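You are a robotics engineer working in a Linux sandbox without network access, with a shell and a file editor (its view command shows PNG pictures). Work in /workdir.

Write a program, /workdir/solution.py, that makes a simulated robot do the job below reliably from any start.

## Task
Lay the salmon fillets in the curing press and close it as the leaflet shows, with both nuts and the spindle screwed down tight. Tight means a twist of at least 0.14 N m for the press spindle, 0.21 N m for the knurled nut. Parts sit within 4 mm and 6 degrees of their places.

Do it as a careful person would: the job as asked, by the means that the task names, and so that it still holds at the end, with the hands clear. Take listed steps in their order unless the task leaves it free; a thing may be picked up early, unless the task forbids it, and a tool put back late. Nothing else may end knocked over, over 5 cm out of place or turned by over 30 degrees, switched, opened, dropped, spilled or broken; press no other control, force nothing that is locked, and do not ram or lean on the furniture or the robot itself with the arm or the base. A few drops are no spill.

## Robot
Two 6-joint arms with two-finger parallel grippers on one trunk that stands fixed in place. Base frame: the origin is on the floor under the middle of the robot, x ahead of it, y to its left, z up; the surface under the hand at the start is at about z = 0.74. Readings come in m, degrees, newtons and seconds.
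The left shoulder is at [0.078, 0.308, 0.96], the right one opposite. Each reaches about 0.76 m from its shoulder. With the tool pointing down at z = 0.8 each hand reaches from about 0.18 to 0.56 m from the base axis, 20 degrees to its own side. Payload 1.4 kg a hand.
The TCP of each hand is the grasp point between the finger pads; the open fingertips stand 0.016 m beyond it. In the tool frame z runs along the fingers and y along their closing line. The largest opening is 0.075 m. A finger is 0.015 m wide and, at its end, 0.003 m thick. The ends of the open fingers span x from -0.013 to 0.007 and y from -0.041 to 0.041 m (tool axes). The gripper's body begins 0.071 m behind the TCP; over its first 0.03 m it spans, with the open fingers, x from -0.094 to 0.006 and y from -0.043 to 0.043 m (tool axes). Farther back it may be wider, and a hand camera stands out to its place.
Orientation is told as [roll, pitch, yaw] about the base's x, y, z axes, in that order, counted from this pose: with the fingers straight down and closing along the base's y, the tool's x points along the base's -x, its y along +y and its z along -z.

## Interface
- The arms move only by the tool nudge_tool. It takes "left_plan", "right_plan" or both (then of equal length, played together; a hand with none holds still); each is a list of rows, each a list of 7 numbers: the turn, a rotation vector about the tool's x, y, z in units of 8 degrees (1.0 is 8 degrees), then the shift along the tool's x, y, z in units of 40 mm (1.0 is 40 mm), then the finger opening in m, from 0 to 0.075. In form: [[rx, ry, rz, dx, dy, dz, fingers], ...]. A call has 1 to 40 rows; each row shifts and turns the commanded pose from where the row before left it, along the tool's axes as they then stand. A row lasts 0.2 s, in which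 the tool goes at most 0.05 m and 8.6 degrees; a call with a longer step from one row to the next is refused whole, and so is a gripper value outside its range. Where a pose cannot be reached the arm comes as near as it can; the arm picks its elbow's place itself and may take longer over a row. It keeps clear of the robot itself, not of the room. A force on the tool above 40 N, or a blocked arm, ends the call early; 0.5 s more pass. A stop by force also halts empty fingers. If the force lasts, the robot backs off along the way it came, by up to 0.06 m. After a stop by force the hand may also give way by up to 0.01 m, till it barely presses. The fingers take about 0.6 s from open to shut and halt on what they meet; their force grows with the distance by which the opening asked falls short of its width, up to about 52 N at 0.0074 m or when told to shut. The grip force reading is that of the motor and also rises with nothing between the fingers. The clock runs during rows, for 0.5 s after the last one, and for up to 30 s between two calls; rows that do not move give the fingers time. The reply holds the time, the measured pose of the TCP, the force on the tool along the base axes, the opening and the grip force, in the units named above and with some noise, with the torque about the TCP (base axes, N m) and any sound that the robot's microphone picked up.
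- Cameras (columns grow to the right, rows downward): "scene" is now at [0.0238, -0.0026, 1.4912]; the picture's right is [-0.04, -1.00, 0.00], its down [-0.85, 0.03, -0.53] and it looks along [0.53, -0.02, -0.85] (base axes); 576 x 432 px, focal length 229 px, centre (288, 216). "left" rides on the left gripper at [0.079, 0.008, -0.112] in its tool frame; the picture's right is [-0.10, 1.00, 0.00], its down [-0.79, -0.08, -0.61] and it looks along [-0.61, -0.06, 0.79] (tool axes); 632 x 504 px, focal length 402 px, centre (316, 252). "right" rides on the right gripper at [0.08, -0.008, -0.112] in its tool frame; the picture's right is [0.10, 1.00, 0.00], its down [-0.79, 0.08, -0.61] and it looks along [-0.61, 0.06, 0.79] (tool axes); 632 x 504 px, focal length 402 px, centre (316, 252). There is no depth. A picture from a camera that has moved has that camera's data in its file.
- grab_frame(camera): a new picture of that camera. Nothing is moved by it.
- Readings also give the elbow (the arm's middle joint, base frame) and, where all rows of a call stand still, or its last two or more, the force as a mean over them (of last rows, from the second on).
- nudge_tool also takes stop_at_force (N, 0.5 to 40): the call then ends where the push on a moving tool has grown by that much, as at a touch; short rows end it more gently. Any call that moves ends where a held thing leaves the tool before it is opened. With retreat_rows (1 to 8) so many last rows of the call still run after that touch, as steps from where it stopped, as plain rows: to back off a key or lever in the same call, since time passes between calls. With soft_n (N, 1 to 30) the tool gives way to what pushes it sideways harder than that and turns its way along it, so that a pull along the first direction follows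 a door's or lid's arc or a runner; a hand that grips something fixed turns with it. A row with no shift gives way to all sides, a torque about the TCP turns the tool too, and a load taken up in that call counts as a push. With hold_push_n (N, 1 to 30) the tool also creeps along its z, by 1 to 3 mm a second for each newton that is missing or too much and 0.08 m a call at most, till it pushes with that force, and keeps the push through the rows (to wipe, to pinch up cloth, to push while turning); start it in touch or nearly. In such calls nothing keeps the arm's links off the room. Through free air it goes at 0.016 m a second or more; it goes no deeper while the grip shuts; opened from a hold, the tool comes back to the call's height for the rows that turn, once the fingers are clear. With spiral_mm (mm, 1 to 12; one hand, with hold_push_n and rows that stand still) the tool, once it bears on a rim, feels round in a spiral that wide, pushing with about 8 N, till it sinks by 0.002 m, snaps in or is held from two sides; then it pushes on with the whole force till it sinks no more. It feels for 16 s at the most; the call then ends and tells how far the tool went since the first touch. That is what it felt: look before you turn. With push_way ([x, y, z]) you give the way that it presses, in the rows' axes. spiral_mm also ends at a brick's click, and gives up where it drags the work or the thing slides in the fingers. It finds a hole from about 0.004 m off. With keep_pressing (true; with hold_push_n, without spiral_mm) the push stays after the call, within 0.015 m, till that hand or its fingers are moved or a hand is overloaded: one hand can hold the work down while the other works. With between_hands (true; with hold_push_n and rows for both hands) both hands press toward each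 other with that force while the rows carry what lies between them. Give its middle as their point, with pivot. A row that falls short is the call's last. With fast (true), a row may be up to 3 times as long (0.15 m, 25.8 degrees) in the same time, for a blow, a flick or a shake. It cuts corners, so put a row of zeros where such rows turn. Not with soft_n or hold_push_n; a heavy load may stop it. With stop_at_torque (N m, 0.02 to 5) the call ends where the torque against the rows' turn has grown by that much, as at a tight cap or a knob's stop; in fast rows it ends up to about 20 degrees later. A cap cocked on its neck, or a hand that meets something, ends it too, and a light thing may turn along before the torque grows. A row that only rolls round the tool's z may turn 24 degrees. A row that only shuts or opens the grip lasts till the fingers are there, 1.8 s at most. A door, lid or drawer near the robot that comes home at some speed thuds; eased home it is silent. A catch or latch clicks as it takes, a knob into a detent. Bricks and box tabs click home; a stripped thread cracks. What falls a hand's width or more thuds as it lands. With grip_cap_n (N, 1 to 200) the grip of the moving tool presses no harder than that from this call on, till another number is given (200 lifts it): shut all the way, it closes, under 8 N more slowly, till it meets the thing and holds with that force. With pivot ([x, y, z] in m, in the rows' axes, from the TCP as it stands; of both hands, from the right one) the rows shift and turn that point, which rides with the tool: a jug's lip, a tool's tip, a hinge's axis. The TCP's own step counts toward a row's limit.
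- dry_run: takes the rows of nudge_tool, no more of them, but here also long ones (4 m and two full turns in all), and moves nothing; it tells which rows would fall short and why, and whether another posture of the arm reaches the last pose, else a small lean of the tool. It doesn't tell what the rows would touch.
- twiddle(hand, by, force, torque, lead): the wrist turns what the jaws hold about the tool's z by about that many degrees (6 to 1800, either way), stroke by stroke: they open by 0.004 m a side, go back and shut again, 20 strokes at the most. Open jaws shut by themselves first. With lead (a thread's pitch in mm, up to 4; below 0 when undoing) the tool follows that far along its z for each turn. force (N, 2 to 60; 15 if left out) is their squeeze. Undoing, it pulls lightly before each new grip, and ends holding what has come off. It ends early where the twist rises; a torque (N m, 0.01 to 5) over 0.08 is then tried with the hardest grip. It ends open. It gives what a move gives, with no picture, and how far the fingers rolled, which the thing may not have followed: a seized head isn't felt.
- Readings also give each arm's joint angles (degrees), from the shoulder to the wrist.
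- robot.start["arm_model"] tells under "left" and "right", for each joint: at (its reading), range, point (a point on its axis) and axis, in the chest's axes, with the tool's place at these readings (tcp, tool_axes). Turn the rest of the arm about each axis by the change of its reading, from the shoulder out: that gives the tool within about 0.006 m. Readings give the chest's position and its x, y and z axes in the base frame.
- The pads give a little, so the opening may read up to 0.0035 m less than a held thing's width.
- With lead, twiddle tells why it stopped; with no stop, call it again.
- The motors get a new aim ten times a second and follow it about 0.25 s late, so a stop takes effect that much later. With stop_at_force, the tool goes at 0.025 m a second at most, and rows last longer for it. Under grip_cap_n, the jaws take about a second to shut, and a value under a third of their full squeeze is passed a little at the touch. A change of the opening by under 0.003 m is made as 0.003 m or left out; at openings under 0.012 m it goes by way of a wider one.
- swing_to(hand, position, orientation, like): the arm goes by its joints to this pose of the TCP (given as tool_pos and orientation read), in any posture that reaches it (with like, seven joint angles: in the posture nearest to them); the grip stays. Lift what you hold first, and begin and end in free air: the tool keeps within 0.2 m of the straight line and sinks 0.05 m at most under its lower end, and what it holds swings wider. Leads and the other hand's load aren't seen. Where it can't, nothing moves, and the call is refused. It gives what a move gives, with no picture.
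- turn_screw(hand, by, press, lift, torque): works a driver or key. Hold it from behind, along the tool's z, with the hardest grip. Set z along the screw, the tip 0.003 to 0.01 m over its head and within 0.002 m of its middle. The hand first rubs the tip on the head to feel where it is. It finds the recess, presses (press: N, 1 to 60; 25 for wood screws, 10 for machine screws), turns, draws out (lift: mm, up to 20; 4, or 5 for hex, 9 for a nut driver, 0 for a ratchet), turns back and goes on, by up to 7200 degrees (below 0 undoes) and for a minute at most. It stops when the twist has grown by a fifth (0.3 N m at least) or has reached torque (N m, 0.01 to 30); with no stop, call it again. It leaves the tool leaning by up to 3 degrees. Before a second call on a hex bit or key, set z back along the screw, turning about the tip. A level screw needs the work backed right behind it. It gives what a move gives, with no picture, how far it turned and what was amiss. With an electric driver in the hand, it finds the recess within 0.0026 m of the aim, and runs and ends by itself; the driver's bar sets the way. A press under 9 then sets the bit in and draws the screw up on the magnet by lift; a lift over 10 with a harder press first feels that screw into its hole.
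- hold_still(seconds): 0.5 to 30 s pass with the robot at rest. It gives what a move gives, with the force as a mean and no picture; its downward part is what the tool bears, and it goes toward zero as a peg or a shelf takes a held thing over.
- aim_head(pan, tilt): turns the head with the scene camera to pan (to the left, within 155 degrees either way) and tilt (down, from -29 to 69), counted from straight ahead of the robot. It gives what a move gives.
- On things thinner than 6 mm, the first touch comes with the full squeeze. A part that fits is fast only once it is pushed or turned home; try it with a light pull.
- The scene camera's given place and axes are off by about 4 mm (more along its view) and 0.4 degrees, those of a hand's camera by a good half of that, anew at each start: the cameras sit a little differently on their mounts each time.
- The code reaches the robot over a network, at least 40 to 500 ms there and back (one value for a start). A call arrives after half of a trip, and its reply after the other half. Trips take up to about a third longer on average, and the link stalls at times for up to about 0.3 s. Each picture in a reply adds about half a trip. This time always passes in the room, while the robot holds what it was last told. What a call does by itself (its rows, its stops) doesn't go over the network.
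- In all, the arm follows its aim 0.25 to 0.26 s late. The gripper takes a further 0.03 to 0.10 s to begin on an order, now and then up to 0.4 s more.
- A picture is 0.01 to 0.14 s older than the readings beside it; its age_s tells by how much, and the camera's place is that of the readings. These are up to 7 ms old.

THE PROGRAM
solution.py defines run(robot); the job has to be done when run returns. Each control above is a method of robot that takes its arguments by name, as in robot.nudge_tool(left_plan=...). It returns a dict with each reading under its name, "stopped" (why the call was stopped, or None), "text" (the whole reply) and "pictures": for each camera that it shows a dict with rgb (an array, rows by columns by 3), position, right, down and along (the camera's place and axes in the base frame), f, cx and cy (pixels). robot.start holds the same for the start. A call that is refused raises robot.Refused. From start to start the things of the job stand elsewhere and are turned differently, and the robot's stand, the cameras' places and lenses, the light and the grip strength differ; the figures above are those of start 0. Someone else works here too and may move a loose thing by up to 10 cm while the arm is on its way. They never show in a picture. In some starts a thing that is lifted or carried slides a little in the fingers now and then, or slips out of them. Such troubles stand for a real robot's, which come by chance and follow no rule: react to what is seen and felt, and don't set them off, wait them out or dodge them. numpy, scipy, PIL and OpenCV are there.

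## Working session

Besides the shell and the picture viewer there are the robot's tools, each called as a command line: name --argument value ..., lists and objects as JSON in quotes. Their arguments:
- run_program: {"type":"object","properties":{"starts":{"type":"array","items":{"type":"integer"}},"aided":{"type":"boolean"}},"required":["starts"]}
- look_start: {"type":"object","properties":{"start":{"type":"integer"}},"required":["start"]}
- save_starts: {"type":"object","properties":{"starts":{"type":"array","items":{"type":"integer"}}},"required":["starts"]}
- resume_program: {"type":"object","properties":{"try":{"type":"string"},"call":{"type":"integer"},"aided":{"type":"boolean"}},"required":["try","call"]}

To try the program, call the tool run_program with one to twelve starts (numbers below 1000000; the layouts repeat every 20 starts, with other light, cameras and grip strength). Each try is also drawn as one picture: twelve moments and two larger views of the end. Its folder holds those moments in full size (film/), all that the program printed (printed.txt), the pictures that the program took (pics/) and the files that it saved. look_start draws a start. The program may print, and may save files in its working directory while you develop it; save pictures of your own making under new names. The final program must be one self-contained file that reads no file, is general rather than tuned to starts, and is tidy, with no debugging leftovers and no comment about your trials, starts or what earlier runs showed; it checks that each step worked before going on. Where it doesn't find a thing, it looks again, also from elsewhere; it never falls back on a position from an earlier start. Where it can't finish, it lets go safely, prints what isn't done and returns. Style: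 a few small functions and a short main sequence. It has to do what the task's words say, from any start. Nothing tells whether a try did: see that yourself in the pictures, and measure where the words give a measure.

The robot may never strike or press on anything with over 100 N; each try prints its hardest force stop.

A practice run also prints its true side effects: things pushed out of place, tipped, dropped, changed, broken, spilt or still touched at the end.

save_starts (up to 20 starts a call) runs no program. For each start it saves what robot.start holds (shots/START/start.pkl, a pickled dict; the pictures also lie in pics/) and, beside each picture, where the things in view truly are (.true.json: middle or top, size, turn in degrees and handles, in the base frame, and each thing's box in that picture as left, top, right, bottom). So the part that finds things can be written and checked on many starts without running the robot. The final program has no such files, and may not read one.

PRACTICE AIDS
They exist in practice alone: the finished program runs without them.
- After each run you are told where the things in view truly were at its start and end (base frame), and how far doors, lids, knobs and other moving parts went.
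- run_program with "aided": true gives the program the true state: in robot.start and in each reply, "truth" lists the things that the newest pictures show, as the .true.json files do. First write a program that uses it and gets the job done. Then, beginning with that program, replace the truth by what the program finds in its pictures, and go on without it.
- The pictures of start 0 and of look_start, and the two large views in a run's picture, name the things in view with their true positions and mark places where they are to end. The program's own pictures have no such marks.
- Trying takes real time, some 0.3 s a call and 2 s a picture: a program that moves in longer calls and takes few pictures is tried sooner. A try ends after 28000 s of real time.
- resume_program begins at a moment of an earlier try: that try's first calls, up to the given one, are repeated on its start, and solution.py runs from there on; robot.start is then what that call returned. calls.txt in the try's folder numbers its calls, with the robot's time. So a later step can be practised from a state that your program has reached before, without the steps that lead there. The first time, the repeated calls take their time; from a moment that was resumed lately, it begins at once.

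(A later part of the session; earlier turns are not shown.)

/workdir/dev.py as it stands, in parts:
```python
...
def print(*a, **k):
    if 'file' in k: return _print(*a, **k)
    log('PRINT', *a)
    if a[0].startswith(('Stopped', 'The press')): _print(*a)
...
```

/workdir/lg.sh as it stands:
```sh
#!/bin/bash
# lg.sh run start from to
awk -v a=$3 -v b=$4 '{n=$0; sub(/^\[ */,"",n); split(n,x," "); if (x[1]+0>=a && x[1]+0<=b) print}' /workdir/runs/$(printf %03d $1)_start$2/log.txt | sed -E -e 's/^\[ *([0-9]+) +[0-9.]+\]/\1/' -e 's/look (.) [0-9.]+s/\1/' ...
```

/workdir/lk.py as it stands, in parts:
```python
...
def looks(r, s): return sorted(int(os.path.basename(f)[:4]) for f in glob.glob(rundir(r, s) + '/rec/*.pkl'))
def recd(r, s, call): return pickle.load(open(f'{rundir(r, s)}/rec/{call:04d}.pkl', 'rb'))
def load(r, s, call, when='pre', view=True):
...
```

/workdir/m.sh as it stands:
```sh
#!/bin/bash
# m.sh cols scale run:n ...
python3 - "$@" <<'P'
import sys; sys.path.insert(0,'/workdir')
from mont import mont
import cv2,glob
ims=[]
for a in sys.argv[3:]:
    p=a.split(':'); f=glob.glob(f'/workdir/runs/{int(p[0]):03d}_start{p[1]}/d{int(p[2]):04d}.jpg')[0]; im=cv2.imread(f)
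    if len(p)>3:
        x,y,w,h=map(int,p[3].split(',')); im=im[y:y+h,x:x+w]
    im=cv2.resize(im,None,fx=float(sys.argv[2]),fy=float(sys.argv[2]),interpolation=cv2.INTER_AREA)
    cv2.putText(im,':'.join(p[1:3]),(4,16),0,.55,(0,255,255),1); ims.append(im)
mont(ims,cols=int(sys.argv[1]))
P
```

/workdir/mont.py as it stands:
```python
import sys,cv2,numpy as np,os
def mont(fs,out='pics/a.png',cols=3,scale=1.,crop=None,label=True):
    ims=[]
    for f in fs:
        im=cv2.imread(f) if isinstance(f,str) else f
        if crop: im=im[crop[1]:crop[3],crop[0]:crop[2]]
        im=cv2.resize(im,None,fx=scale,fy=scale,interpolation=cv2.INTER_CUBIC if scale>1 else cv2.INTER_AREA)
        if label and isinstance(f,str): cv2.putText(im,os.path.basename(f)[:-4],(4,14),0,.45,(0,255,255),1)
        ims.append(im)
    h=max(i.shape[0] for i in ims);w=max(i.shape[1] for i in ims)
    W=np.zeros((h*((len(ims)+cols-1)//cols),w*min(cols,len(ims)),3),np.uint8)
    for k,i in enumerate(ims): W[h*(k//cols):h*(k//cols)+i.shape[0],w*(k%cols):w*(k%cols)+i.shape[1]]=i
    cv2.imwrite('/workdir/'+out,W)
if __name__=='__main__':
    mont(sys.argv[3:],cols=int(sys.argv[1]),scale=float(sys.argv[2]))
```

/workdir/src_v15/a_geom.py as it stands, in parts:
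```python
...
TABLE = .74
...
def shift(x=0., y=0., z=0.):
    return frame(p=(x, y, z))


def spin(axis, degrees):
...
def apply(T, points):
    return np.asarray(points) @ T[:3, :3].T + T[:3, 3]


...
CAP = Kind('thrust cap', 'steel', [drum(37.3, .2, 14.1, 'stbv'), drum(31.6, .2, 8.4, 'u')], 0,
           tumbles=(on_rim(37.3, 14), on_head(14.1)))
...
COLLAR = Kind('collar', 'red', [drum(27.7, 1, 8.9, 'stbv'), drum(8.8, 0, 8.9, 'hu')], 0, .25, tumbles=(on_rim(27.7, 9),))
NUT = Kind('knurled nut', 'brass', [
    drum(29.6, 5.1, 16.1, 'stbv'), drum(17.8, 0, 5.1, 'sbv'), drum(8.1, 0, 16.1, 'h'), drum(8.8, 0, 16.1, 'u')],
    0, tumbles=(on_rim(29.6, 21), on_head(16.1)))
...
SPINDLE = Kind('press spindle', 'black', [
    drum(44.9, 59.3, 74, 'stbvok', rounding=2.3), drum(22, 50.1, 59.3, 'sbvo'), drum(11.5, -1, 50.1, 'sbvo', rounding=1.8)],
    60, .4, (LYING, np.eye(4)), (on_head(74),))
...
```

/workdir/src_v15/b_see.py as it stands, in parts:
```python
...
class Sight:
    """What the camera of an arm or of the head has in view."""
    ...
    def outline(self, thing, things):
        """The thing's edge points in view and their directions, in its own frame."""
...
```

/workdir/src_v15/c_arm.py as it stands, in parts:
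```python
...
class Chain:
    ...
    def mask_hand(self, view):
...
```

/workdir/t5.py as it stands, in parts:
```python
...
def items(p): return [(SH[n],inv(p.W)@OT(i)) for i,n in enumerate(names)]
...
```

```bash
cd /workdir && ./lg.sh 46 237 735 790 | cut -c1-220; cat src/i_screw*
```

```text
735 r w74.8 collar -1.00 err[-4 5 1] tilt 0/2 inhand [10.6 1 13.2] off [-2.4 -1.5 17.8] turn -0.4 lean 0.5
737 l w26.7 collar 0.68 err[-3 5 2] tilt 0/1 inhand [10.7 1 13.1] off [0.1 1.1 19.2] turn -0.2 lean 0.4
738 r w74.8 collar -1.00 err[-3 5 2] tilt 0/1 inhand [10.7 1 13.1] off [0.1 1.1 19.2] turn -0.2 lean 0.4
742 trim [1.9 1.1 1.8]2.5 -> [-0.9 0.9 -1.6]1.5 4 calls
743 creep [-0.9 0.9 -12.6] went [2.6 -3.5 -6.2] F [-5.1 4 -1.5] -> [-2.2 2.4 1.4]
744 l w26.7 collar 0.66 err[-4 5 2] tilt 1/2 inhand [10.8 1 13 ] off [-2.6 -4.6 17.9] turn -0.2 lean 0.6
745 r w74.8 collar -1.00 err[-4 5 2] tilt 1/2 inhand [10.8 1 13 ] off [-2.6 -4.6 17.9] turn -0.2 lean 0.6
747 l w26.7 collar 0.62 err[-3 5 2] tilt 0/2 inhand [10.8 1 13 ] off [-0.8 -1.7 21.6] turn -0.1 lean 0.5
748 r w74.8 collar -1.00 err[-3 5 2] tilt 0/2 inhand [10.8 1 13 ] off [-0.8 -1.7 21.6] turn -0.1 lean 0.5
749 creep [-0.9 -0.5 -11.6] went [1.6 -3 -5.1] F [6.1 -6.2 0.1] -> [-0.5 0.1 3 ]
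750 l w26.7 collar 0.71 err[-4 6 1] tilt 0/2 inhand [10.8 1 12.9] off [-3.3 -3.6 17.8] turn -0.2 lean 0.3
751 r w74.8 collar -1.00 err[-4 6 1] tilt 0/2 inhand [10.8 1 12.9] off [-3.3 -3.6 17.8] turn -0.2 lean 0.3
751 PRINT collar: the collar does not go on
753 l w26.7 collar 0.74 err[-4 6 2] tilt 0/2 inhand [10.8 1.1 12.9] off [-3.2 -3.5 17.9] turn -0.2 lean 0.3
753 NOT SEATED collar [-3.2 -3.5 17.9] turn -0.2 lean 0.3
754 l w26.7 collar 0.73 err[-4 6 2] tilt 0/2 inhand [10.8 1.1 12.9] off [-3.2 -3.5 17.9] turn -0.2 lean 0.3
754 SPOT [419 210.5 740 ] 26 lean 0 13s
759 l w26.7 collar 0.65 err[-4 2 1] tilt 0/1 inhand [10.9 1.1 12.9]
763 view l collar dist 0.22 az 133 el 48 2s
765 l w74.6 collar 0.84 err[0 0 0] tilt 0/0
765 TAKE collar [423.7 206.6 740 ] left cost 1.4 w28 lean 0 tilt 50 swing 0 open 50 at [0 0 5.2]
767 l w49.6 collar 0.82 err[0 0 0] tilt 0/0 | low: cucumb0.5
769 l w49.5 collar 0.64 err[0 -0 -0] tilt 0/0 | low: plate0.5 cap0.4
771 ! nudge_tool stopped in row 3 (left hand): the force on the tool passed its limit at 40 N (the readings are from after the stop); the commanded pose is now the measur
771 PRINT collar: the left arm was stopped: stopped in row 3 (left hand): the force on the tool passed its limit at 40 N (the readings are from after the stop); the comma
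771 view l collar dist 0.22 az 133 el 48 2s
775 l w74.6 collar 0.94 err[0 -0 -0] tilt 0/0 | low: rack0.5 lemon0.5
775 TAKE collar [423.7 206.2 739.8] left cost 1.8 w28 lean 0 tilt 45 swing 0 open 41 at [0 0 5.2]
777 l w40.6 collar 0.85 err[0 -0 -0] tilt 0/0
778 trim [2.9 -0.7 1.5]3.3 -> [-1 0.9 -0.3]1.5 1 calls
780 l w40.5 collar 0.75 err[0 -0 -0] tilt 0/0
784 trim [2.9 -1.4 -0.1]3.4 -> [2.3 -0.8 0.1]2.9 4 calls
785 ! nudge_tool stopped in row 1 (left hand): the force on the tool passed its limit at 40 N (the readings are from after the stop); the commanded pose is now the measur
789 l w24.8 collar 0.81 err[-1 0 0] tilt 0/1 inhand [7.3 0.1 18.3]


# ---------------------------------------------------------------- screwing

# A thread's travel and pitch, and the squeeze with which it is turned.
THREADS = {NUT: (.0068, .00125, 28), SPINDLE: (.0205, .004, 17)}
# The twist that the joints' friction may add to a reading.
FRICTION = .16


def swing(arm, axis, tool, start, end, touch):
    """Swings the hand about a vertical axis. Gives whether the pads have slipped on the way."""
    path = [arm.joints(axis @ spin('z', a) @ tool) for a in np.linspace(start, end, 2 + int(abs(end - start) / 4))]
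    try:
        arm.follow([q for q in path if q is not None] or [arm.q], .03, touch, 2 if touch else 3, 6 if touch else 8)
    except Trouble as trouble:
        if arm.load or 'left the tool' not in str(trouble):
            raise
        return True


def start_thread(cell, arm, seat):
    """Sets a nut on its stud and turns it on, until it withstands two light pulls."""
    thing = arm.load

    def withstands(pull):
        arm.creep(thing.place[:3, 3], [(0, 0, pull)])
        cell.world.unsettle(cell.base, 1, 1)
        check_hold(cell, arm, True)
        off = (thing.pose - seat(0))[:3, 3]
        return off[2] < .002 and norm(off[:2]) < .0038
    for aside in DITHER:
        feel(cell, arm, lambda: seat(0), [0, 0, 0], aside, .004)
        axis = level(thing.pose, thing.pose[2, 3])
        swing(arm, shift(z=-.002) @ axis, inv(axis) @ arm.tool, 0, -55, True)
        if withstands(.005) and withstands(.004):
            return arm.creep(thing.place[:3, 3], [(0, 0, -.001)])
    raise Trouble(f'the {thing.kind.name} does not catch its thread')


def widest_sweep(world, arms, thing, axis, travel):
    """The grip that can swing farthest round a screw, now and once that has sunk: the grip and its two end angles.
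    Slanting pads are less apt to roll off it."""
    _, site, width, depth, _ = SITES[thing.kind][0]
    best = (0, None)
    for arm, tilt in itertools.product(arms, range(0, 61, 10)):
        space, tool = Space(world, arm, thing), site @ grip_at(depth, tilt, 0)

        def clear(T):
            q = arm.joints(T)
            return strain(q) < 1.5 and space.clearances(q, width + .014).min() > 1.2
        good = [all(clear(shift(.003, 0, z) @ axis @ spin('z', a) @ tool) for z in (.015, -travel)) for a in range(0, 360, 10)]
        runs = [list(run) for ok, run in itertools.groupby(range(-360, 360, 10), lambda a: good[a // 10]) if ok]
        for run in runs:
            if (worth := min(run[-1] - run[0], 200) * (1 - abs(tilt - 35) / 100)) > best[0]:
                best = worth, (Grip(0, arm, site, tool, width, depth, opening=width + .014), run[-1], run[0])
    if best[1] is None:
        raise Trouble(f'the {thing.kind.name} cannot be turned')
    return best[1]


def stroke(arm, axis, grip, angles, squeeze, limit):
    """Grips a screw, swings on through the angles until the twist passes the limit or the pads begin to roll off,
    lets go and swings back. Gives the twist that was felt last, the angle turned and whether it ended early."""
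    def hand():
        return inv(axis) @ arm.tool @ inv(grip.tool)
    arm.jaws(0, grip_cap_n=squeeze)
    width, middle = arm.width, hand()[:2, 3]
    try:
        if not grip.fits(width):
            raise Trouble('the fingers have missed the screw')
        for a, b in zip(angles, angles[1:]):
            slipped = swing(arm, axis, grip.tool, a, b, True)
            felt = (arm.torque + np.cross((arm.tool - axis)[:3, 3], arm.force))[2]
            if early := slipped or felt > limit or norm(hand()[:2, 3] - middle) > .007 or arm.width < width - .0025:
                break
    finally:
        arm.let_go(grip.opening)
    b += wrap(heading(hand()[:3, 0]) - b)
    swing(arm, axis, grip.tool, b, angles[0], False)
    return felt, angles[0] - b, early


def tighten(cell, task):
    """Turns a screw down. The squeeze sets the twist at which the pads slip on it,
    so it is tight when it has stopped sinking and that twist is felt."""
    thing, world = task.thing, cell.world
    travel, pitch, squeeze = THREADS[thing.kind]

    def axis():
        return shift(z=(thing.pose - task.goal())[2, 3]) @ task.goal()

    def height(jolted=False):
        world.belief.widen(thing, spread((0, 0, 1), (0, 0, 10)))
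        world.unsettle(cell.base, *(2, 4) if jolted else (.5, .5))
        cell.look(arm)
        return (thing.pose - task.goal())[2, 3]
    grip, start, end = widest_sweep(world, cell.arms, thing, axis(), max(0, travel + (axis() - task.goal())[2, 3]))
    arm, limit, firm = grip.arm, task.torque + FRICTION, 0
    approach(cell, arm, thing, inv(thing.pose) @ axis() @ spin('z', start) @ grip.tool, grip.opening)
    z = height()
    for _ in range(8 + round(2 * travel / pitch * 360 / (start - end))):
        arm.trim(axis() @ spin('z', start) @ grip.tool, FINGERTIPS, .0018)
        near = z + travel < pitch * (start - end) / 360 + .001
        felt, turned, early = stroke(arm, axis(), grip, np.linspace(start, end, 2 + near * (start - end) // 13), squeeze, limit)
        thing.place = thing.place @ spin('z', -turned * (felt < limit))
        before, z = z, height(early)
        still = z < -travel / 2 and before - z < .0003 + .3 * pitch * turned / 360
        firm = firm + (felt > limit) if still else 0
        if firm == 2:
            return rise(arm)
        squeeze += (1.8 * THREADS[thing.kind][2] - squeeze) / 8 * (still and felt < limit)
    raise Trouble(f'the {thing.kind.name} does not get tight')
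```

```bash
cd /workdir && ./lg.sh 46 237 672 712 | cut -c1-200; ./m.sh 2 .6 46:237:737 46:237:738 46:237:769 46:237:780; grep -A1 -E '^(768|770|771|784|785) ' runs/046_start237/calls_full.txt | cut -c1-700
```

```text
673 l w26.7 collar 0.74 err[-2 3 1] tilt 1/1 inhand [9.7 0.1 14.6]
677 l w26.7 collar 0.64 err[-1 1 1] tilt 1/3 inhand [9.7 0.3 14.8] off [-2.5 0.6 30 ] turn 0.1 lean 0.7
677 view r collar dist 0.34 az -149 el 30 1s
679 l w26.7 collar 0.59 err[-1 2 1] tilt 1/3 inhand [9.8 0.4 14.6] off [-2.1 0.7 30.1] turn 0.1 lean 0.9
680 r w74.8 collar -1.00 err[-1 2 1] tilt 1/3 inhand [9.8 0.4 14.6] off [-1.9 0.9 30.2] turn 0.1 lean 0.9 | low: dish0.5
682 l w26.7 collar 0.64 err[-2 3 1] tilt 0/3 inhand [9.9 0.5 14.5] off [-2.3 -0 22.5] turn -0.4 lean 0.5
683 r w74.8 collar -1.00 err[-2 3 1] tilt 0/3 inhand [9.9 0.5 14.5] off [-2.3 0 22.5] turn -0.3 lean 0.5
686 trim [0.1 2.3 -1.5]2.6 -> [1.5 -0 0.8]1.7 3 calls
687 creep [1.5 -0 -10.2] went [3.5 -3.9 -5 ] F [7.8 -6.8 0.6] -> [-6.3 6.2 1 ]
688 l w26.7 collar 0.69 err[-2 3 1] tilt 1/3 inhand [9.9 0.6 14.4] off [-2.6 -2.4 17.5] turn -0.2 lean 0.9
689 r w74.8 collar -1.00 err[-2 3 1] tilt 1/3 inhand [9.9 0.6 14.4] off [-2.6 -2.5 17.5] turn -0.2 lean 0.9
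691 l w26.7 collar 0.72 err[-3 4 2] tilt 1/2 inhand [10 0.7 14.3] off [0.5 1 19.1] turn -0.3 lean 0.7
692 r w74.8 collar -1.00 err[-3 4 2] tilt 1/2 inhand [10 0.7 14.3] off [0.5 1 19.1] turn -0.3 lean 0.7
694 trim [1 -0.5 1.9]1.6 -> [-0.5 0.6 -0.8]1.0 2 calls
695 creep [-0.5 0.6 -11.8] went [2.4 -3.2 -5.5] F [0.7 -1.5 -1.9] -> [-6.2 6.1 -0.7]
696 l w26.7 collar 0.72 err[-3 3 2] tilt 1/3 inhand [10.1 0.7 14.1] off [-3.5 -3.5 17.9] turn -0.3 lean 1.1
697 r w74.8 collar -1.00 err[-3 3 2] tilt 1/3 inhand [10.1 0.7 14.1] off [-3.5 -3.5 17.9] turn -0.3 lean 1.1
699 l w26.7 collar 0.67 err[-3 5 2] tilt 1/2 inhand [10.1 0.8 14.1] off [-0.2 -0.5 21.1] turn -0.1 lean 0.5
700 r w74.8 collar -1.00 err[-3 5 2] tilt 1/2 inhand [10.1 0.8 14.1] off [-0.2 -0.5 21.1] turn -0.1 lean 0.5
701 creep [0.5 0.2 -11.1] went [2.3 -1.9 -4.6] F [6.9 -6.1 0.2] -> [0.6 -1.3 3.5]
702 l w26.7 collar 0.75 err[-3 4 2] tilt 1/2 inhand [10.2 0.8 14 ] off [-1.5 -3.4 17.9] turn -0.1 lean 0.7
703 r w74.8 collar -1.00 err[-3 4 2] tilt 1/2 inhand [10.2 0.8 14 ] off [-1.5 -3.4 17.9] turn -0.1 lean 0.7
705 l w26.7 collar 0.69 err[-2 4 2] tilt 0/2 inhand [10.2 0.8 13.9] off [-0.4 -0.8 21.9] turn -0.1 lean 0.3
706 r w74.8 collar -1.00 err[-2 4 2] tilt 0/2 inhand [10.2 0.8 13.9] off [-0.4 -0.8 21.9] turn -0.1 lean 0.3
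710 trim [-1.3 1.3 -0.9]2.0 -> [-0.7 0.6 -2.7]1.7 4 calls
711 creep [-0.7 0.6 -13.7] went [-2.7 2.1 -10.2] F [2.1 -3.1 1.2] -> [-2.5 2.4 9.7]
712 l w26.7 collar 0.71 err[-3 4 1] tilt 2/1 inhand [10.3 0.9 13.8] off [3.1 2.3 16.8] turn -0.1 lean 1.5
768 nudge_tool {'left_plan': 8} 
    time: 1364.3 | left_tool_pos: [0.4095, 0.2056, 0.7392] | left_orientation: [-4.2, -44.2, -14.3] | left_force: [-14.4, 5.7, 20.8] | left_mean force: [-11.99, 5.27, 17.98] | left_wrist_torque: [-0.43, 0.08, -0.29] | left_width: 0.0495 | left_grasp_force: 0.1 | left_joint angles: [12.8, 31.7, 0.0, 146.5, -42.2, 84.7, -1.1] | left_elbow: [0.215, 0.2649, 1.1851] | right_tool_pos: [0.2167, -0.4917, 1.0306] | right_orientation: [-1.4, -11.3, -46.6] | right_force: [-0.4, 1.0, -1.0] | right_mean force: [-1.02, 1.14, -1.48] | right_wrist_torque: [-0.01, -0.03, -0.02] | right_width: 0.0748 | right_grasp_force: 0.1 | right_joint angles: [-49.6, -5.1, 0.0, 97.1, 76.7, 90.8, -3.0] | right_elbow: [0.05
--
770 nudge_tool {'left_plan': 4} 
    time: 1366.2 | left_tool_pos: [0.4098, 0.2051, 0.7392] | left_orientation: [-4.4, -44.2, -14.3] | left_force: [-21.2, 9.2, 23.6] | left_mean force: [-20.48, 9.03, 23.61] | left_wrist_torque: [-0.59, -0.04, -0.41] | left_width: 0.0493 | left_grasp_force: 0.1 | left_joint angles: [12.9, 31.7, 0.0, 146.3, -42.2, 84.6, -1.1] | left_elbow: [0.215, 0.2649, 1.1851] | right_tool_pos: [0.2167, -0.4917, 1.0306] | right_orientation: [-1.4, -11.3, -46.6] | right_force: [-0.8, 1.6, -0.9] | right_mean force: [-0.94, 1.52, -1.35] | right_wrist_torque: [0.03, -0.03, -0.03] | right_width: 0.0748 | right_grasp_force: 0.1 | right_joint angles: [-49.6, -5.1, 0.0, 97.1, 76.7, 90.8, -3.0] | right_elbow: [0.05
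771 nudge_tool {'left_plan': 4} 
    time: 1367.4 | left_tool_pos: [0.4094, 0.2053, 0.7395] | left_orientation: [-4.9, -44.0, -14.1] | left_force: [-6.8, 5.5, 11.1] | left_mean force: [-25.33, 11.73, 28.0] | left_wrist_torque: [-0.3, 0.04, -0.24] | left_width: 0.0495 | left_grasp_force: 0.1 | left_joint angles: [12.6, 31.5, 0.0, 146.3, -41.8, 84.0, -1.1] | left_elbow: [0.2139, 0.2661, 1.1851] | right_tool_pos: [0.2169, -0.4915, 1.0307] | right_orientation: [-1.4, -11.3, -46.6] | right_force: [0.2, 0.1, -0.2] | right_mean force: [-1.49, 0.98, -1.96] | right_wrist_torque: [0.0, -0.03, 0.0] | right_width: 0.0748 | right_grasp_force: 0.0 | right_joint angles: [-49.7, -5.2, 0.0, 97.1, 76.7, 90.8, -3.0] | right_elbow: [0.058, -0.
--
784 nudge_tool {'left_plan': 4} 
    time: 1389.4 | left_tool_pos: [0.4124, 0.2061, 0.7414] | left_orientation: [-1.2, -38.8, -1.2] | left_force: [-19.3, 5.6, 21.6] | left_mean force: [-19.2, 5.99, 22.57] | left_wrist_torque: [-0.58, -0.2, -0.3] | left_width: 0.0401 | left_grasp_force: 0.1 | left_joint angles: [17.5, 29.8, 0.0, 140.7, -28.4, 98.9, 12.7] | left_elbow: [0.204, 0.255, 1.189] | right_tool_pos: [0.2169, -0.4915, 1.0307] | right_orientation: [-1.4, -11.3, -46.6] | right_force: [-0.5, 0.1, 0.0] | right_mean force: [0.14, 0.15, -0.18] | right_wrist_torque: [-0.02, -0.04, -0.01] | right_width: 0.0748 | right_grasp_force: 0.2 | right_joint angles: [-49.6, -5.2, 0.0, 97.1, 76.7, 90.8, -3.0] | right_elbow: [0.058, -0.2
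785 nudge_tool {'left_plan': 2, 'grip_cap_n': 200} 
    time: 1390.2 | left_tool_pos: [0.415, 0.2033, 0.743] | left_orientation: [-2.2, -39.4, -0.9] | left_force: [-0.9, 0.0, -0.5] | left_mean force: [-18.36, 4.84, 20.76] | left_wrist_torque: [-0.04, -0.06, 0.01] | left_width: 0.0279 | left_grasp_force: 0.0 | left_joint angles: [17.5, 29.9, 0.0, 140.6, -29.2, 98.3, 12.9] | left_elbow: [0.205, 0.254, 1.1891] | right_tool_pos: [0.2169, -0.4915, 1.0307] | right_orientation: [-1.4, -11.3, -46.6] | right_force: [-0.9, 0.3, -0.1] | right_mean force: [-0.05, 0.52, -0.13] | right_wrist_torque: [-0.01, -0.02, -0.04] | right_width: 0.0748 | right_grasp_force: 0.1 | right_joint angles: [-49.6, -5.2, 0.0, 97.1, 76.7, 90.8, -3.0] | right_elbow: [0.058, -0
```

View /workdir/pics/a.png

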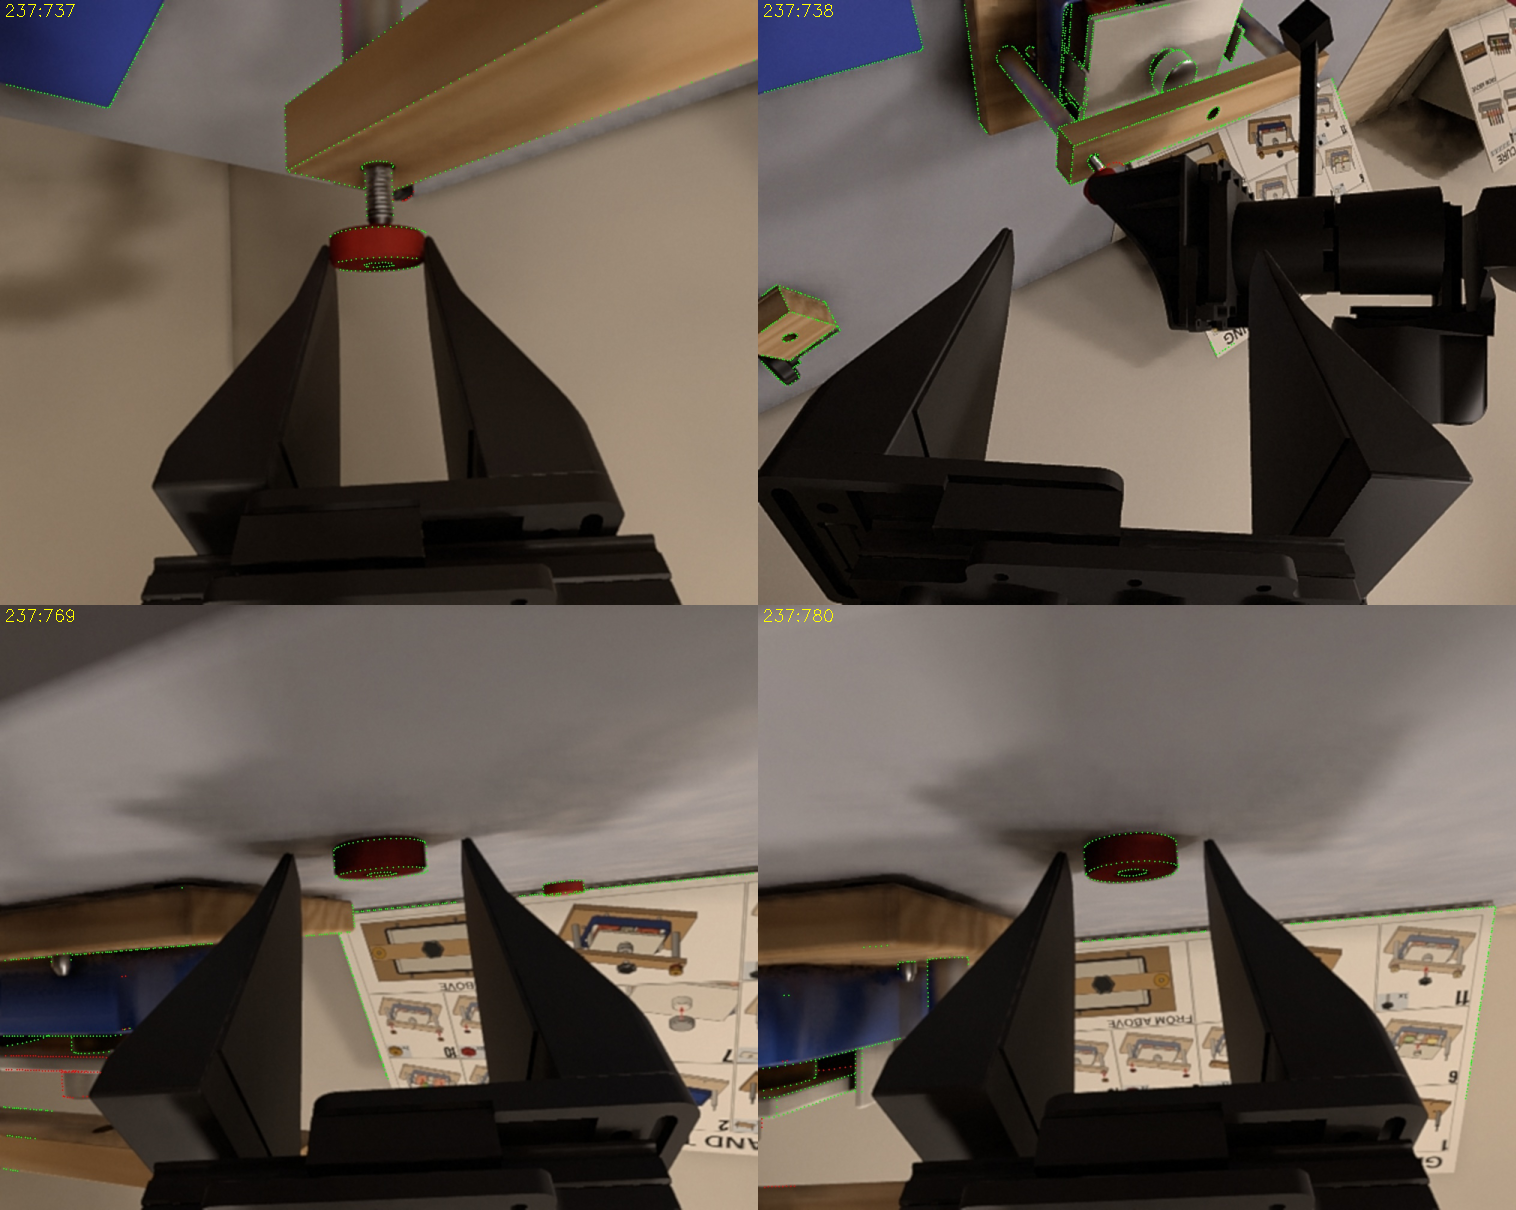

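```bash
cd /workdir && cat src/c_arm* src/e_move*
```

```text
# ---------------------------------------------------------------- the arms

JOINT_RANGE = np.array([[-148, -88, 2, -88, 2, -118.], [66, 118, 154, 88, 178, 118.]])
MOUNTS = {'left': twist([.08, .0089, -.1116, -.4961, -.5473, 1.6017]),
          'right': twist([.0798, -.0078, -.1115, -.5331, -.4835, 1.4154])}
OPEN = .075
FINGER_Z = np.array([16, 12, 6, 0, -8, -20, -31, -42, -51, -62.])
FINGER_THICK = np.array([2.75, 3.5, 4.5, 5.6, 6.9, 11.2, 15.9, 20.4, 23.9, 24])
FINGER_BACK = np.array([-3, -7.6, -13.4, -18.5, -25.5, -36.3, -48, -67, -94, -94])
HAND = [skin_of(piece.size, 1) for piece in (slab(104, 100, -240, -62, '', x=-44), slab(95, 36, -130, -95, '', x=47))]


def finger(width, side):
    """The four corners of each section of a finger, in the tool's frame."""
    inner = .15 + np.maximum(0, -FINGER_Z) * .065
    corners = ((6.8, FINGER_THICK), (6.8, inner), (FINGER_BACK, inner), (FINGER_BACK, FINGER_THICK))
    return np.stack([np.c_[x + 0 * y, side * (y + 500 * width), FINGER_Z] for x, y in corners], 1) / 1000


class Chain:
    """An arm's kinematics, with the errors between what its motors read and where its hand is:
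    joint offsets, sag under its weight, a shift of the hand, a turn of the whole arm, and a rest that fades as it moves.
    The shift mostly makes up for what the wrist's offsets do to the fingertips of a hand that points down."""
    REST = spread(.7, .17)
    SIGMA = np.r_[np.radians([.7, .7, .7, 4, 3, 3.5]), np.radians([.1, .15, .7, 1]), spread(4, .6), REST]

    def __init__(self, name, belief):
        belief.add(self, self.SIGMA)
        link = np.diag(self.SIGMA)
        self.belief, self.name, self.side, self.white = belief, name, 1 if name == 'left' else -1, None
        link[10:13, 3:5] = self.SIGMA[3:5] * np.array([(.23, -.06), (0, -.18 * self.side), (-.04, -.02)])
        belief.cov[np.ix_(self.at, self.at)] = link @ link.T
        self.error, self.mount = np.zeros(len(self.SIGMA)), MOUNTS[name]
        self.shoulder = np.array([.06, .3 * self.side, .96])
        self.q, self.width = np.zeros(6), OPEN

    def links(self, q):
        s = self.side
        steps = (shift(*self.shoulder) @ spin('z', -s * q[0]), shift(.02) @ spin('y', q[1]),
                 shift(z=.264) @ spin('y', q[2] - 90), shift(.245, 0, .06) @ spin('y', q[3] - 90),
                 shift(z=-.074) @ spin('x', s * (q[4] - 90)), spin('z', s * q[5]), shift(-.044, 0, -.1663) @ DOWNWARD)
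        return np.array(list(itertools.accumulate(steps, np.matmul)))

    def axes(self, links):
        """Each joint's motion as a twist about the origin, in columns."""
        a = links[range(6), :3, [2, 1, 1, 1, 0, 2]] * np.array([-1, 1, 1, 1, 1, 1])[:, None]
        a[[0, 4, 5]] *= self.side
        return np.c_[np.cross(links[:6, :3, 3], a), a].T

    def solve(self, T):
        """The joint angles that read as T, and the reach to spare."""
        wrist = apply(T, [-.044, 0, -.1663]) - self.shoulder
        azimuth = heading(wrist)
        M = spin('z', -azimuth) @ T @ DOWNWARD
        pitch, yaw, roll = np.arctan2(M[0, 2], M[2, 2]), -np.arcsin(M[1, 2]), np.arctan2(M[1, 0], M[1, 1])
        out, up = norm(wrist[:2]) - .02 + .074 * np.sin(pitch), wrist[2] + .074 * np.cos(pitch)
        upper, fore, span = .264, np.hypot(.245, .06), np.hypot(out, up)
        bend = np.arccos(np.clip((span ** 2 - upper ** 2 - fore ** 2) / (2 * upper * fore), -1, 1))
        q1 = np.arctan2(out, up) - np.arctan2(fore * np.sin(bend), upper + fore * np.cos(bend))
        q2 = bend + np.arctan2(.06, .245)
        q = np.degrees([0, q1, q2, pitch + np.pi - q1 - q2, np.pi / 2 + self.side * yaw, self.side * roll])
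        q[0] = -self.side * azimuth
        return q, upper + fore - span

    def weight(self, links, axes):
        """The torque of the arm's weight on the shoulder, elbow and first two wrist joints."""
        p = links[:, :3, 3]
        centres = np.array([(p[1] + p[2]) / 2, (p[2] + p[3]) / 2, (p[3] + p[4]) / 2, p[4] * .55 + p[6] * .45])
        forces = np.outer([1.3, 1, .45, 1.1], -9.8 * UP)
        loads = np.cumsum(np.c_[forces, np.cross(centres, forces)][::-1], 0)[::-1]
        return (axes[:, 1:5].T * loads).sum(1)

    def shifting(self, axes):
        """The joints' errors that shift the hand, and the share of the shift that they give:
        less than all of it where the arm is so stretched that they would have to be large."""
        turns = solve(axes, np.r_[self.error[10:13], 0, 0, 0])
        share = 1 / max(1, abs(turns).max() / .15)
        return share * turns, share

    def slack(self, q):
        links = self.links(q)
        axes = self.axes(links)
        return np.degrees(self.error[:6] + np.r_[0, self.error[6:10] * self.weight(links, axes), 0] + self.shifting(axes)[0])

    def stance(self):
        return shift(*self.shoulder) @ twist(np.r_[0, 0, 0, self.error[13:16]]) @ shift(*-self.shoulder)

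    def true_pose(self, q):
        return self.stance() @ self.links(q + self.slack(q))[6] @ twist(self.error[16:])

    def joints(self, T):
        """The readings at which the tool truly is at T, or None if it cannot get there."""
        true, spare = self.solve(inv(self.stance()) @ T @ twist(-self.error[16:]))
        q = true - np.degrees(self.error[:6])
        if spare < .002 or (q < JOINT_RANGE[0] - 8).any() or (q > JOINT_RANGE[1] + 8).any():
            return None
        for _ in range(6):
            before, q = q, true - self.slack(q)
            if abs(q - before).max() < .3:
                break
        return q if q[2] > 22 and (q > JOINT_RANGE[0] + 2).all() and (q < JOINT_RANGE[1] - 2).all() else None

    @property
    def tool(self):
        return self.true_pose(self.q)

    pose = tool

    @property
    def camera(self):
        return self.tool @ self.mount

    def take_place(self, told):
        self.q = self.solve(told @ inv(MOUNTS[self.name]))[0]

    def sensitivity(self):
        links = self.links(self.q + self.slack(self.q))
        axes, share = self.axes(links), self.shifting(self.axes(self.links(self.q)))[1]
        whole = adjoint(shift(*self.shoulder)) * np.repeat([share ** 2, 1], 3)
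        return np.c_[axes, axes[:, 1:5] * self.weight(links, axes), whole, adjoint(self.tool)]

    def fade(self, travel):
        """Lets the rest fade over so many degrees of travel. It is less sure where the shift is cut short."""
        keep, share = np.exp(-travel / 40), self.shifting(self.axes(self.links(self.q)))[1]
        self.error[16:] *= keep
        self.belief.loosen(self.at[16:], self.REST + spread(250 * (1 - share) * norm(self.error[10:13]), 0), keep)

    def correct(self, step):
        self.error += step

    def shake(self, times):
        """Adds to the doubt of where the hand is just now."""
        self.belief.cov[self.at[16:], self.at[16:]] += (times * self.REST) ** 2

    def mask_hand(self, view):
        bodies = [np.vstack(pair) for side in ENDS for f in [finger(self.width, side)] for pair in zip(f, f[1:])]
        if view.owner is self:
            half = max(.046, self.width / 2 + .03)
            bodies.append([(.006, side * half, z) for side in ENDS for z in (-.0615, -.13)])
        else:
            bodies += HAND
        for body in bodies:
            points = apply(inv(view.owner.camera) @ self.tool, body)
            if points[:, 2].min() > .015:
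                view.cover(points)

    def find_mount(self, view):
        """Where the camera truly sits, from the open fingers in its picture."""
        lines = [line for side in ENDS for f in [finger(OPEN, side)] for line in (f[:-1, 0], f[1:-2, 2], f[0, :2])]
        points = np.array([a + (b - a) * t for line in lines for a, b in zip(line, line[1:]) for t in np.arange(.06, 1, .125)])
        along = np.repeat([(b - a) / norm(b - a) for line in lines for a, b in zip(line, line[1:])], 8, 0)
        C = inv(MOUNTS[self.name])
        k = view.pixels(apply(C, points))[:, 1] < 365
        A = adjoint(MOUNTS[self.name])
        fit = view.fit(points[k], along[k], C, A @ np.diag(spread(2.2, .1) ** 2) @ A.T)
        self.mount = inv(C @ twist(fit.error))
        return fit.share


# ---------------------------------------------------------------- moving the arms

class Arm(Chain):
    """An arm that goes to true poses. Its joints stick, so the aim leads each moving joint by its play.
    Rows give only changes, so where the aim stands is learnt from where the arm comes to rest."""
    PLAY = np.array([.06, .26, .15, .55, .48, .46])
    LARGE = np.array([1, 1, 1, 0, 0, 0])

    def __init__(self, robot, name, belief):
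        super().__init__(name, belief)
        self.robot, self.opening, self.other, self.ahead, self.failed = robot, OPEN, None, [], []
        self.load = self.grip = self.origin = None
        self.home = hand_pose((.22, .48 * self.side, 1.03), 48 * self.side, 10)
        self.sample = robot.start['pictures'][name]
        self.read(robot.start)
        self.aim, self.gain, self.touching = self.q, 1, False

    @property
    def holding(self):
        return self.width > min(.003, .4 * self.grip.width)

    def read(self, reply):
        R = Rotation.from_euler('xyz', reply[f'{self.name}_orientation'], degrees=True).as_matrix()
        self.q = self.solve(frame(R, reply[f'{self.name}_tool_pos']) @ DOWNWARD)[0]
        self.width = reply[f'{self.name}_width']
        self.force, self.torque = (np.array(reply[f'{self.name}_{key}']) for key in ('force', 'wrist_torque'))

    def rows(self, aims):
        poses = [self.links(q)[6] for q in (self.aim, *aims)]
        for A, B in zip(poses, poses[1:]):
            x = untwist(inv(A) @ B)
            steps = [A, *between(A, B, 1 + int(max(norm(x[:3]) / .048, np.degrees(norm(x[3:])) / 8.4)))]
            for x in (untwist(inv(a) @ b) for a, b in zip(steps, steps[1:])):
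                yield np.r_[np.degrees(x[3:]) / 8, x[:3] / .04, self.opening].tolist()

    def send(self, aims, **options):
        """Plays joint aims as rows. Gives why they were stopped, if they were."""
        before, rows = self.q, list(self.rows(aims))
        for first in range(0, len(rows), 40):
            try:
                reply = self.robot.nudge_tool(**{f'{self.name}_plan': rows[first:first + 40]}, **options)
            except self.robot.Refused as refusal:
                reply = dict(self.robot.hold_still(seconds=.5), stopped=str(refusal))
            if stopped := reply['stopped'] or 'short by' in reply['text'] and 'a row fell short':
                break
        self.read(reply)
        self.aim, self.gain = (self.q, 1) if stopped else (aims[-1], self.gain)
        self.fade(norm(self.q - before))
        return stopped

    def paced(self, path, step, degrees):
        """Joint aims from here along a path, a step or so many degrees apart."""
        fine, cost = [self.q], [0]
        for goal in path:
            for q in np.linspace(fine[-1], goal, 2 + int(abs(goal - fine[-1]).max() / 3))[1:]:
                x = untwist(inv(self.links(fine[-1])[6]) @ self.links(q)[6])
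                cost.append(cost[-1] + max(norm(x[:3]) / step, np.degrees(norm(x[3:])) / degrees, 1e-6))
                fine.append(q)
        marks = np.linspace(0, cost[-1], int(cost[-1]) + 2)[1:]
        aims, lead, last = [], np.zeros(6), self.q
        for q in np.transpose([np.interp(marks, cost, column) for column in np.transpose(fine)]):
            moved = abs(q - last) > .05
            lead, last = np.where(moved, np.sign(q - last) * self.PLAY, lead), np.where(moved, q, last)
            aims.append(q + lead)
        return aims

    def follow(self, path, step, touch=False, rest=3, degrees=7, **options):
        """Goes along a path of joint angles and comes to rest, in free air or in touch with something,
        which bends the arm."""
        aims = self.paced(path, step, degrees)
        stopped = self.send(aims + aims[-1:] * rest, **options)
        if touch or self.touching:
            self.shake(1.5)
        self.touching = touch
        if stopped:
            self.failed += path[-1:] * ('left the tool' not in stopped)
            raise Trouble(f'the {self.name} arm was stopped: {stopped}')
        if rest and not touch:
            lag = path[-1] - self.q
            self.aim = self.aim - lag + (1 - self.gain) * np.clip(lag, -self.PLAY - .2, self.PLAY + .2)
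            self.gain = max(.15, self.gain / (1 + self.gain))

    def travel(self, legs, opening):
        """Follows the legs of a route; the fingers take their new opening once the first is done."""
        uncapped = {} if self.load else {'grip_cap_n': 200}
        for path, step in legs:
            if path:
                self.follow(path, step, rest=3 * (path[-1] is legs[-1][0][-1]), **uncapped)
            self.opening = opening

    def line(self, *goals):
        """The joint angles along straight lines through these poses."""
        path = [self.joints(T) for A, B in zip((self.tool, *goals), goals) for x in [untwist(inv(A) @ B)]
                for T in between(A, B, 1 + int(max(norm(x[:3]) / .01, norm(x[3:]) / .1)))]
        if path[-1] is None:
            raise Trouble(f'the {self.name} arm cannot reach that far')
        return [q for q in path if q is not None]

    def glide(self, goal, step=.01, touch=False):
        self.follow(self.line(goal), step, touch)

    def slope(self, points):
        """How points of the hand move with the joints (m per degree), in rows of three."""
        return np.transpose([apply(self.true_pose(self.q + turn) - self.true_pose(self.q - turn), points).ravel()
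                             for turn in np.eye(6) / 2])

    def creep(self, point, moves):
        """Shifts a point of the hand, in touch, through small offsets with the large joints alone, which stick least."""
        steps = np.linalg.pinv(self.slope([point]) * self.LARGE, 1e-3)
        self.follow([self.q + steps @ move for move in moves], .003, True)

    def miss(self, goal, points):
        """How far points of the hand are from where they are with the tool at the goal; height counts half."""
        return (apply(goal, points) - apply(self.tool, points)) * [1, 1, .5]

    def trim(self, goal, points, within, share=.9):
        """Works the miss off by small steps, with the wrist only while the hand's bearing is wrong.
        The points' middle is brought within a share of what each of them may miss."""
        for tries in range(4):
            miss, J = self.miss(goal, points), self.slope(points) * np.tile([1, 1, .5], len(points))[:, None]
            large, whole = (solve(K.T @ K + 1e-8 * np.eye(6), K.T @ miss.ravel()) for K in (J * self.LARGE, J))
            left = norm(miss - (J @ large).reshape(-1, 3), axis=1).max()
            if left > within * (1 + .5 * tries) and tries < 3:
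                self.follow(self.line(goal) if abs(whole).max() > 2 else [self.q + whole], .01)
            elif norm((J @ large).reshape(-1, 3).mean(0)) > within * (share + .15 * tries):
                self.follow([self.q + large], .01)
            else:
                return

    def jaws(self, opening, **options):
        self.opening = float(min(opening, OPEN))
        self.send([self.aim] * 2, **options)

    def shut(self, **options):
        """Shuts the fingers and waits until they rest."""
        for _ in range(6):
            before = self.width
            self.jaws(0, **options)
            if before - self.width < .001:
                return

    def let_go(self, opening):
        """Opens; in touch the aim is first taken back to where the arm is, so that it does not spring."""
        if self.touching:
            self.send([self.q] * 2)
        self.jaws(opening)

    def view(self):
        view = View(self.robot.grab_frame(camera=self.name)['pictures'][self.name], self)
        self.mask_hand(view)
        self.other.mask_hand(view)
        return view
```

```bash
cd /workdir && cat > w3.py <<'EOF'
from lk import *
import sys, collections
def err(cell, t, R):
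    T = R['truth'] or []; b = [x for x in T if x['name'] == 'press base']; d = [x for x in T if x['name'] == t.kind.name]
    if not b or not d: return None
    b = b[0]; B = shift(b['centre'][0], b['centre'][1], TABLE) @ spin('z', b['yaw']); E = cell.base.pose
    if (B[:3, 0] @ E[:3, 0]) < 0: B = B @ spin('z', 180)
    c = apply(B @ inv(E) @ t.pose, [0, 0, t.kind.solids[:, 6].max() / 2])
    return min(norm(c - x['centre']) for x in d) * 1000
for r in (45, 46):
  for d in sorted(glob.glob(f'runs/{r:03d}_start*')):
    s = int(d.split('start')[1]); out = collections.defaultdict(list)
    for c in looks(r, s)[12:]:
        R = recd(r, s, c); k = int(R['arm'] == 'left')
        if R['pre']['arms'][k]['load'] is None: continue
        cell, arm, _, R = load(r, s, c, 'pre', False); t = arm.other.load
        if t.kind not in (COLLAR, NUT, SPINDLE, CAP): continue
        e0 = err(cell, t, R)
        sight = Sight(arm.sample, arm); arm.mask_hand(sight); arm.other.mask_hand(sight); n = len(sight.outline(t, cell.world.things)[0])
        if n >= 22: continue
        load(r, s, c, 'post', False); e1 = err(cell, t, R)
        if e0 is not None: out[t.kind.name].append((c, n, round(e0), round(e1)))
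    for k, v in out.items(): print(r, s, k, len(v), 'n', min(x[1] for x in v), max(x[1] for x in v), 'maxerr', max(x[3] for x in v), [x for x in v if abs(x[2] - x[3]) > 1])
EOF
time python3 w3.py
```

```text
45 200 thrust cap 1 n 21 21 maxerr 1 []
45 200 collar 10 n 14 21 maxerr 1 []
45 200 knurled nut 9 n 9 21 maxerr 1 []
45 200 press spindle 1 n 19 19 maxerr 1 []
45 218 thrust cap 1 n 21 21 maxerr 1 []
45 218 collar 10 n 11 21 maxerr 1 [(672, 21, 3, 0)]
45 218 press spindle 1 n 21 21 maxerr 0 []
45 219 collar 13 n 10 18 maxerr 2 [(705, 12, 2, 0)]
45 219 press spindle 21 n 7 16 maxerr 4 []
45 221 collar 8 n 15 21 maxerr 1 []
45 221 knurled nut 8 n 8 15 maxerr 1 []
45 221 press spindle 1 n 16 16 maxerr 1 []
45 222 collar 13 n 11 19 maxerr 1 []
45 224 collar 26 n 5 21 maxerr 12 []
45 224 knurled nut 11 n 6 21 maxerr 2 []
45 225 collar 11 n 11 17 maxerr 2 []
45 225 knurled nut 8 n 12 18 maxerr 2 []
45 226 collar 10 n 11 21 maxerr 2 []
45 226 press spindle 1 n 18 18 maxerr 1 []
45 227 thrust cap 1 n 21 21 maxerr 1 []
45 227 collar 8 n 12 16 maxerr 3 []
45 228 collar 5 n 19 21 maxerr 1 []
45 228 knurled nut 8 n 8 13 maxerr 1 []
45 233 collar 7 n 11 20 maxerr 2 []
45 233 knurled nut 9 n 9 17 maxerr 3 []
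45 233 press spindle 2 n 10 21 maxerr 1 []
46 224 collar 32 n 9 20 maxerr 6 [(817, 17, 3, 5)]
46 224 press spindle 2 n 16 17 maxerr 22 [(1382, 17, 1, 22)]
46 229 thrust cap 1 n 18 18 maxerr 1 []
46 229 collar 10 n 12 16 maxerr 2 []
46 229 knurled nut 11 n 11 18 maxerr 2 []
46 229 press spindle 2 n 14 21 maxerr 3 []
46 231 collar 11 n 12 18 maxerr 3 []
46 232 collar 4 n 19 21 maxerr 1 []
46 232 press spindle 1 n 12 12 maxerr 1 []
46 234 collar 9 n 12 17 maxerr 2 []
46 234 knurled nut 10 n 6 21 maxerr 2 []
46 235 collar 7 n 9 18 maxerr 2 []
46 236 thrust cap 4 n 12 17 maxerr 3 []
46 236 collar 4 n 18 21 maxerr 2 []
46 236 press spindle 1 n 15 15 maxerr 3 []
46 237 collar 26 n 9 17 maxerr 7 []
46 239 collar 11 n 15 19 maxerr 3 []
46 239 knurled nut 9 n 13 19 maxerr 1 []
46 239 press spindle 1 n 18 18 maxerr 1 []
46 240 collar 7 n 16 21 maxerr 1 []
46 240 press spindle 2 n 13 20 maxerr 2 []
46 243 thrust cap 2 n 20 21 maxerr 2 []
46 243 collar 10 n 12 16 maxerr 2 []
46 243 knurled nut 13 n 9 21 maxerr 2 []
46 250 collar 10 n 16 21 maxerr 2 []
46 250 press spindle 1 n 20 20 maxerr 2 []
real	0m24.325s
user	0m24.222s
sys	0m0.244s
```

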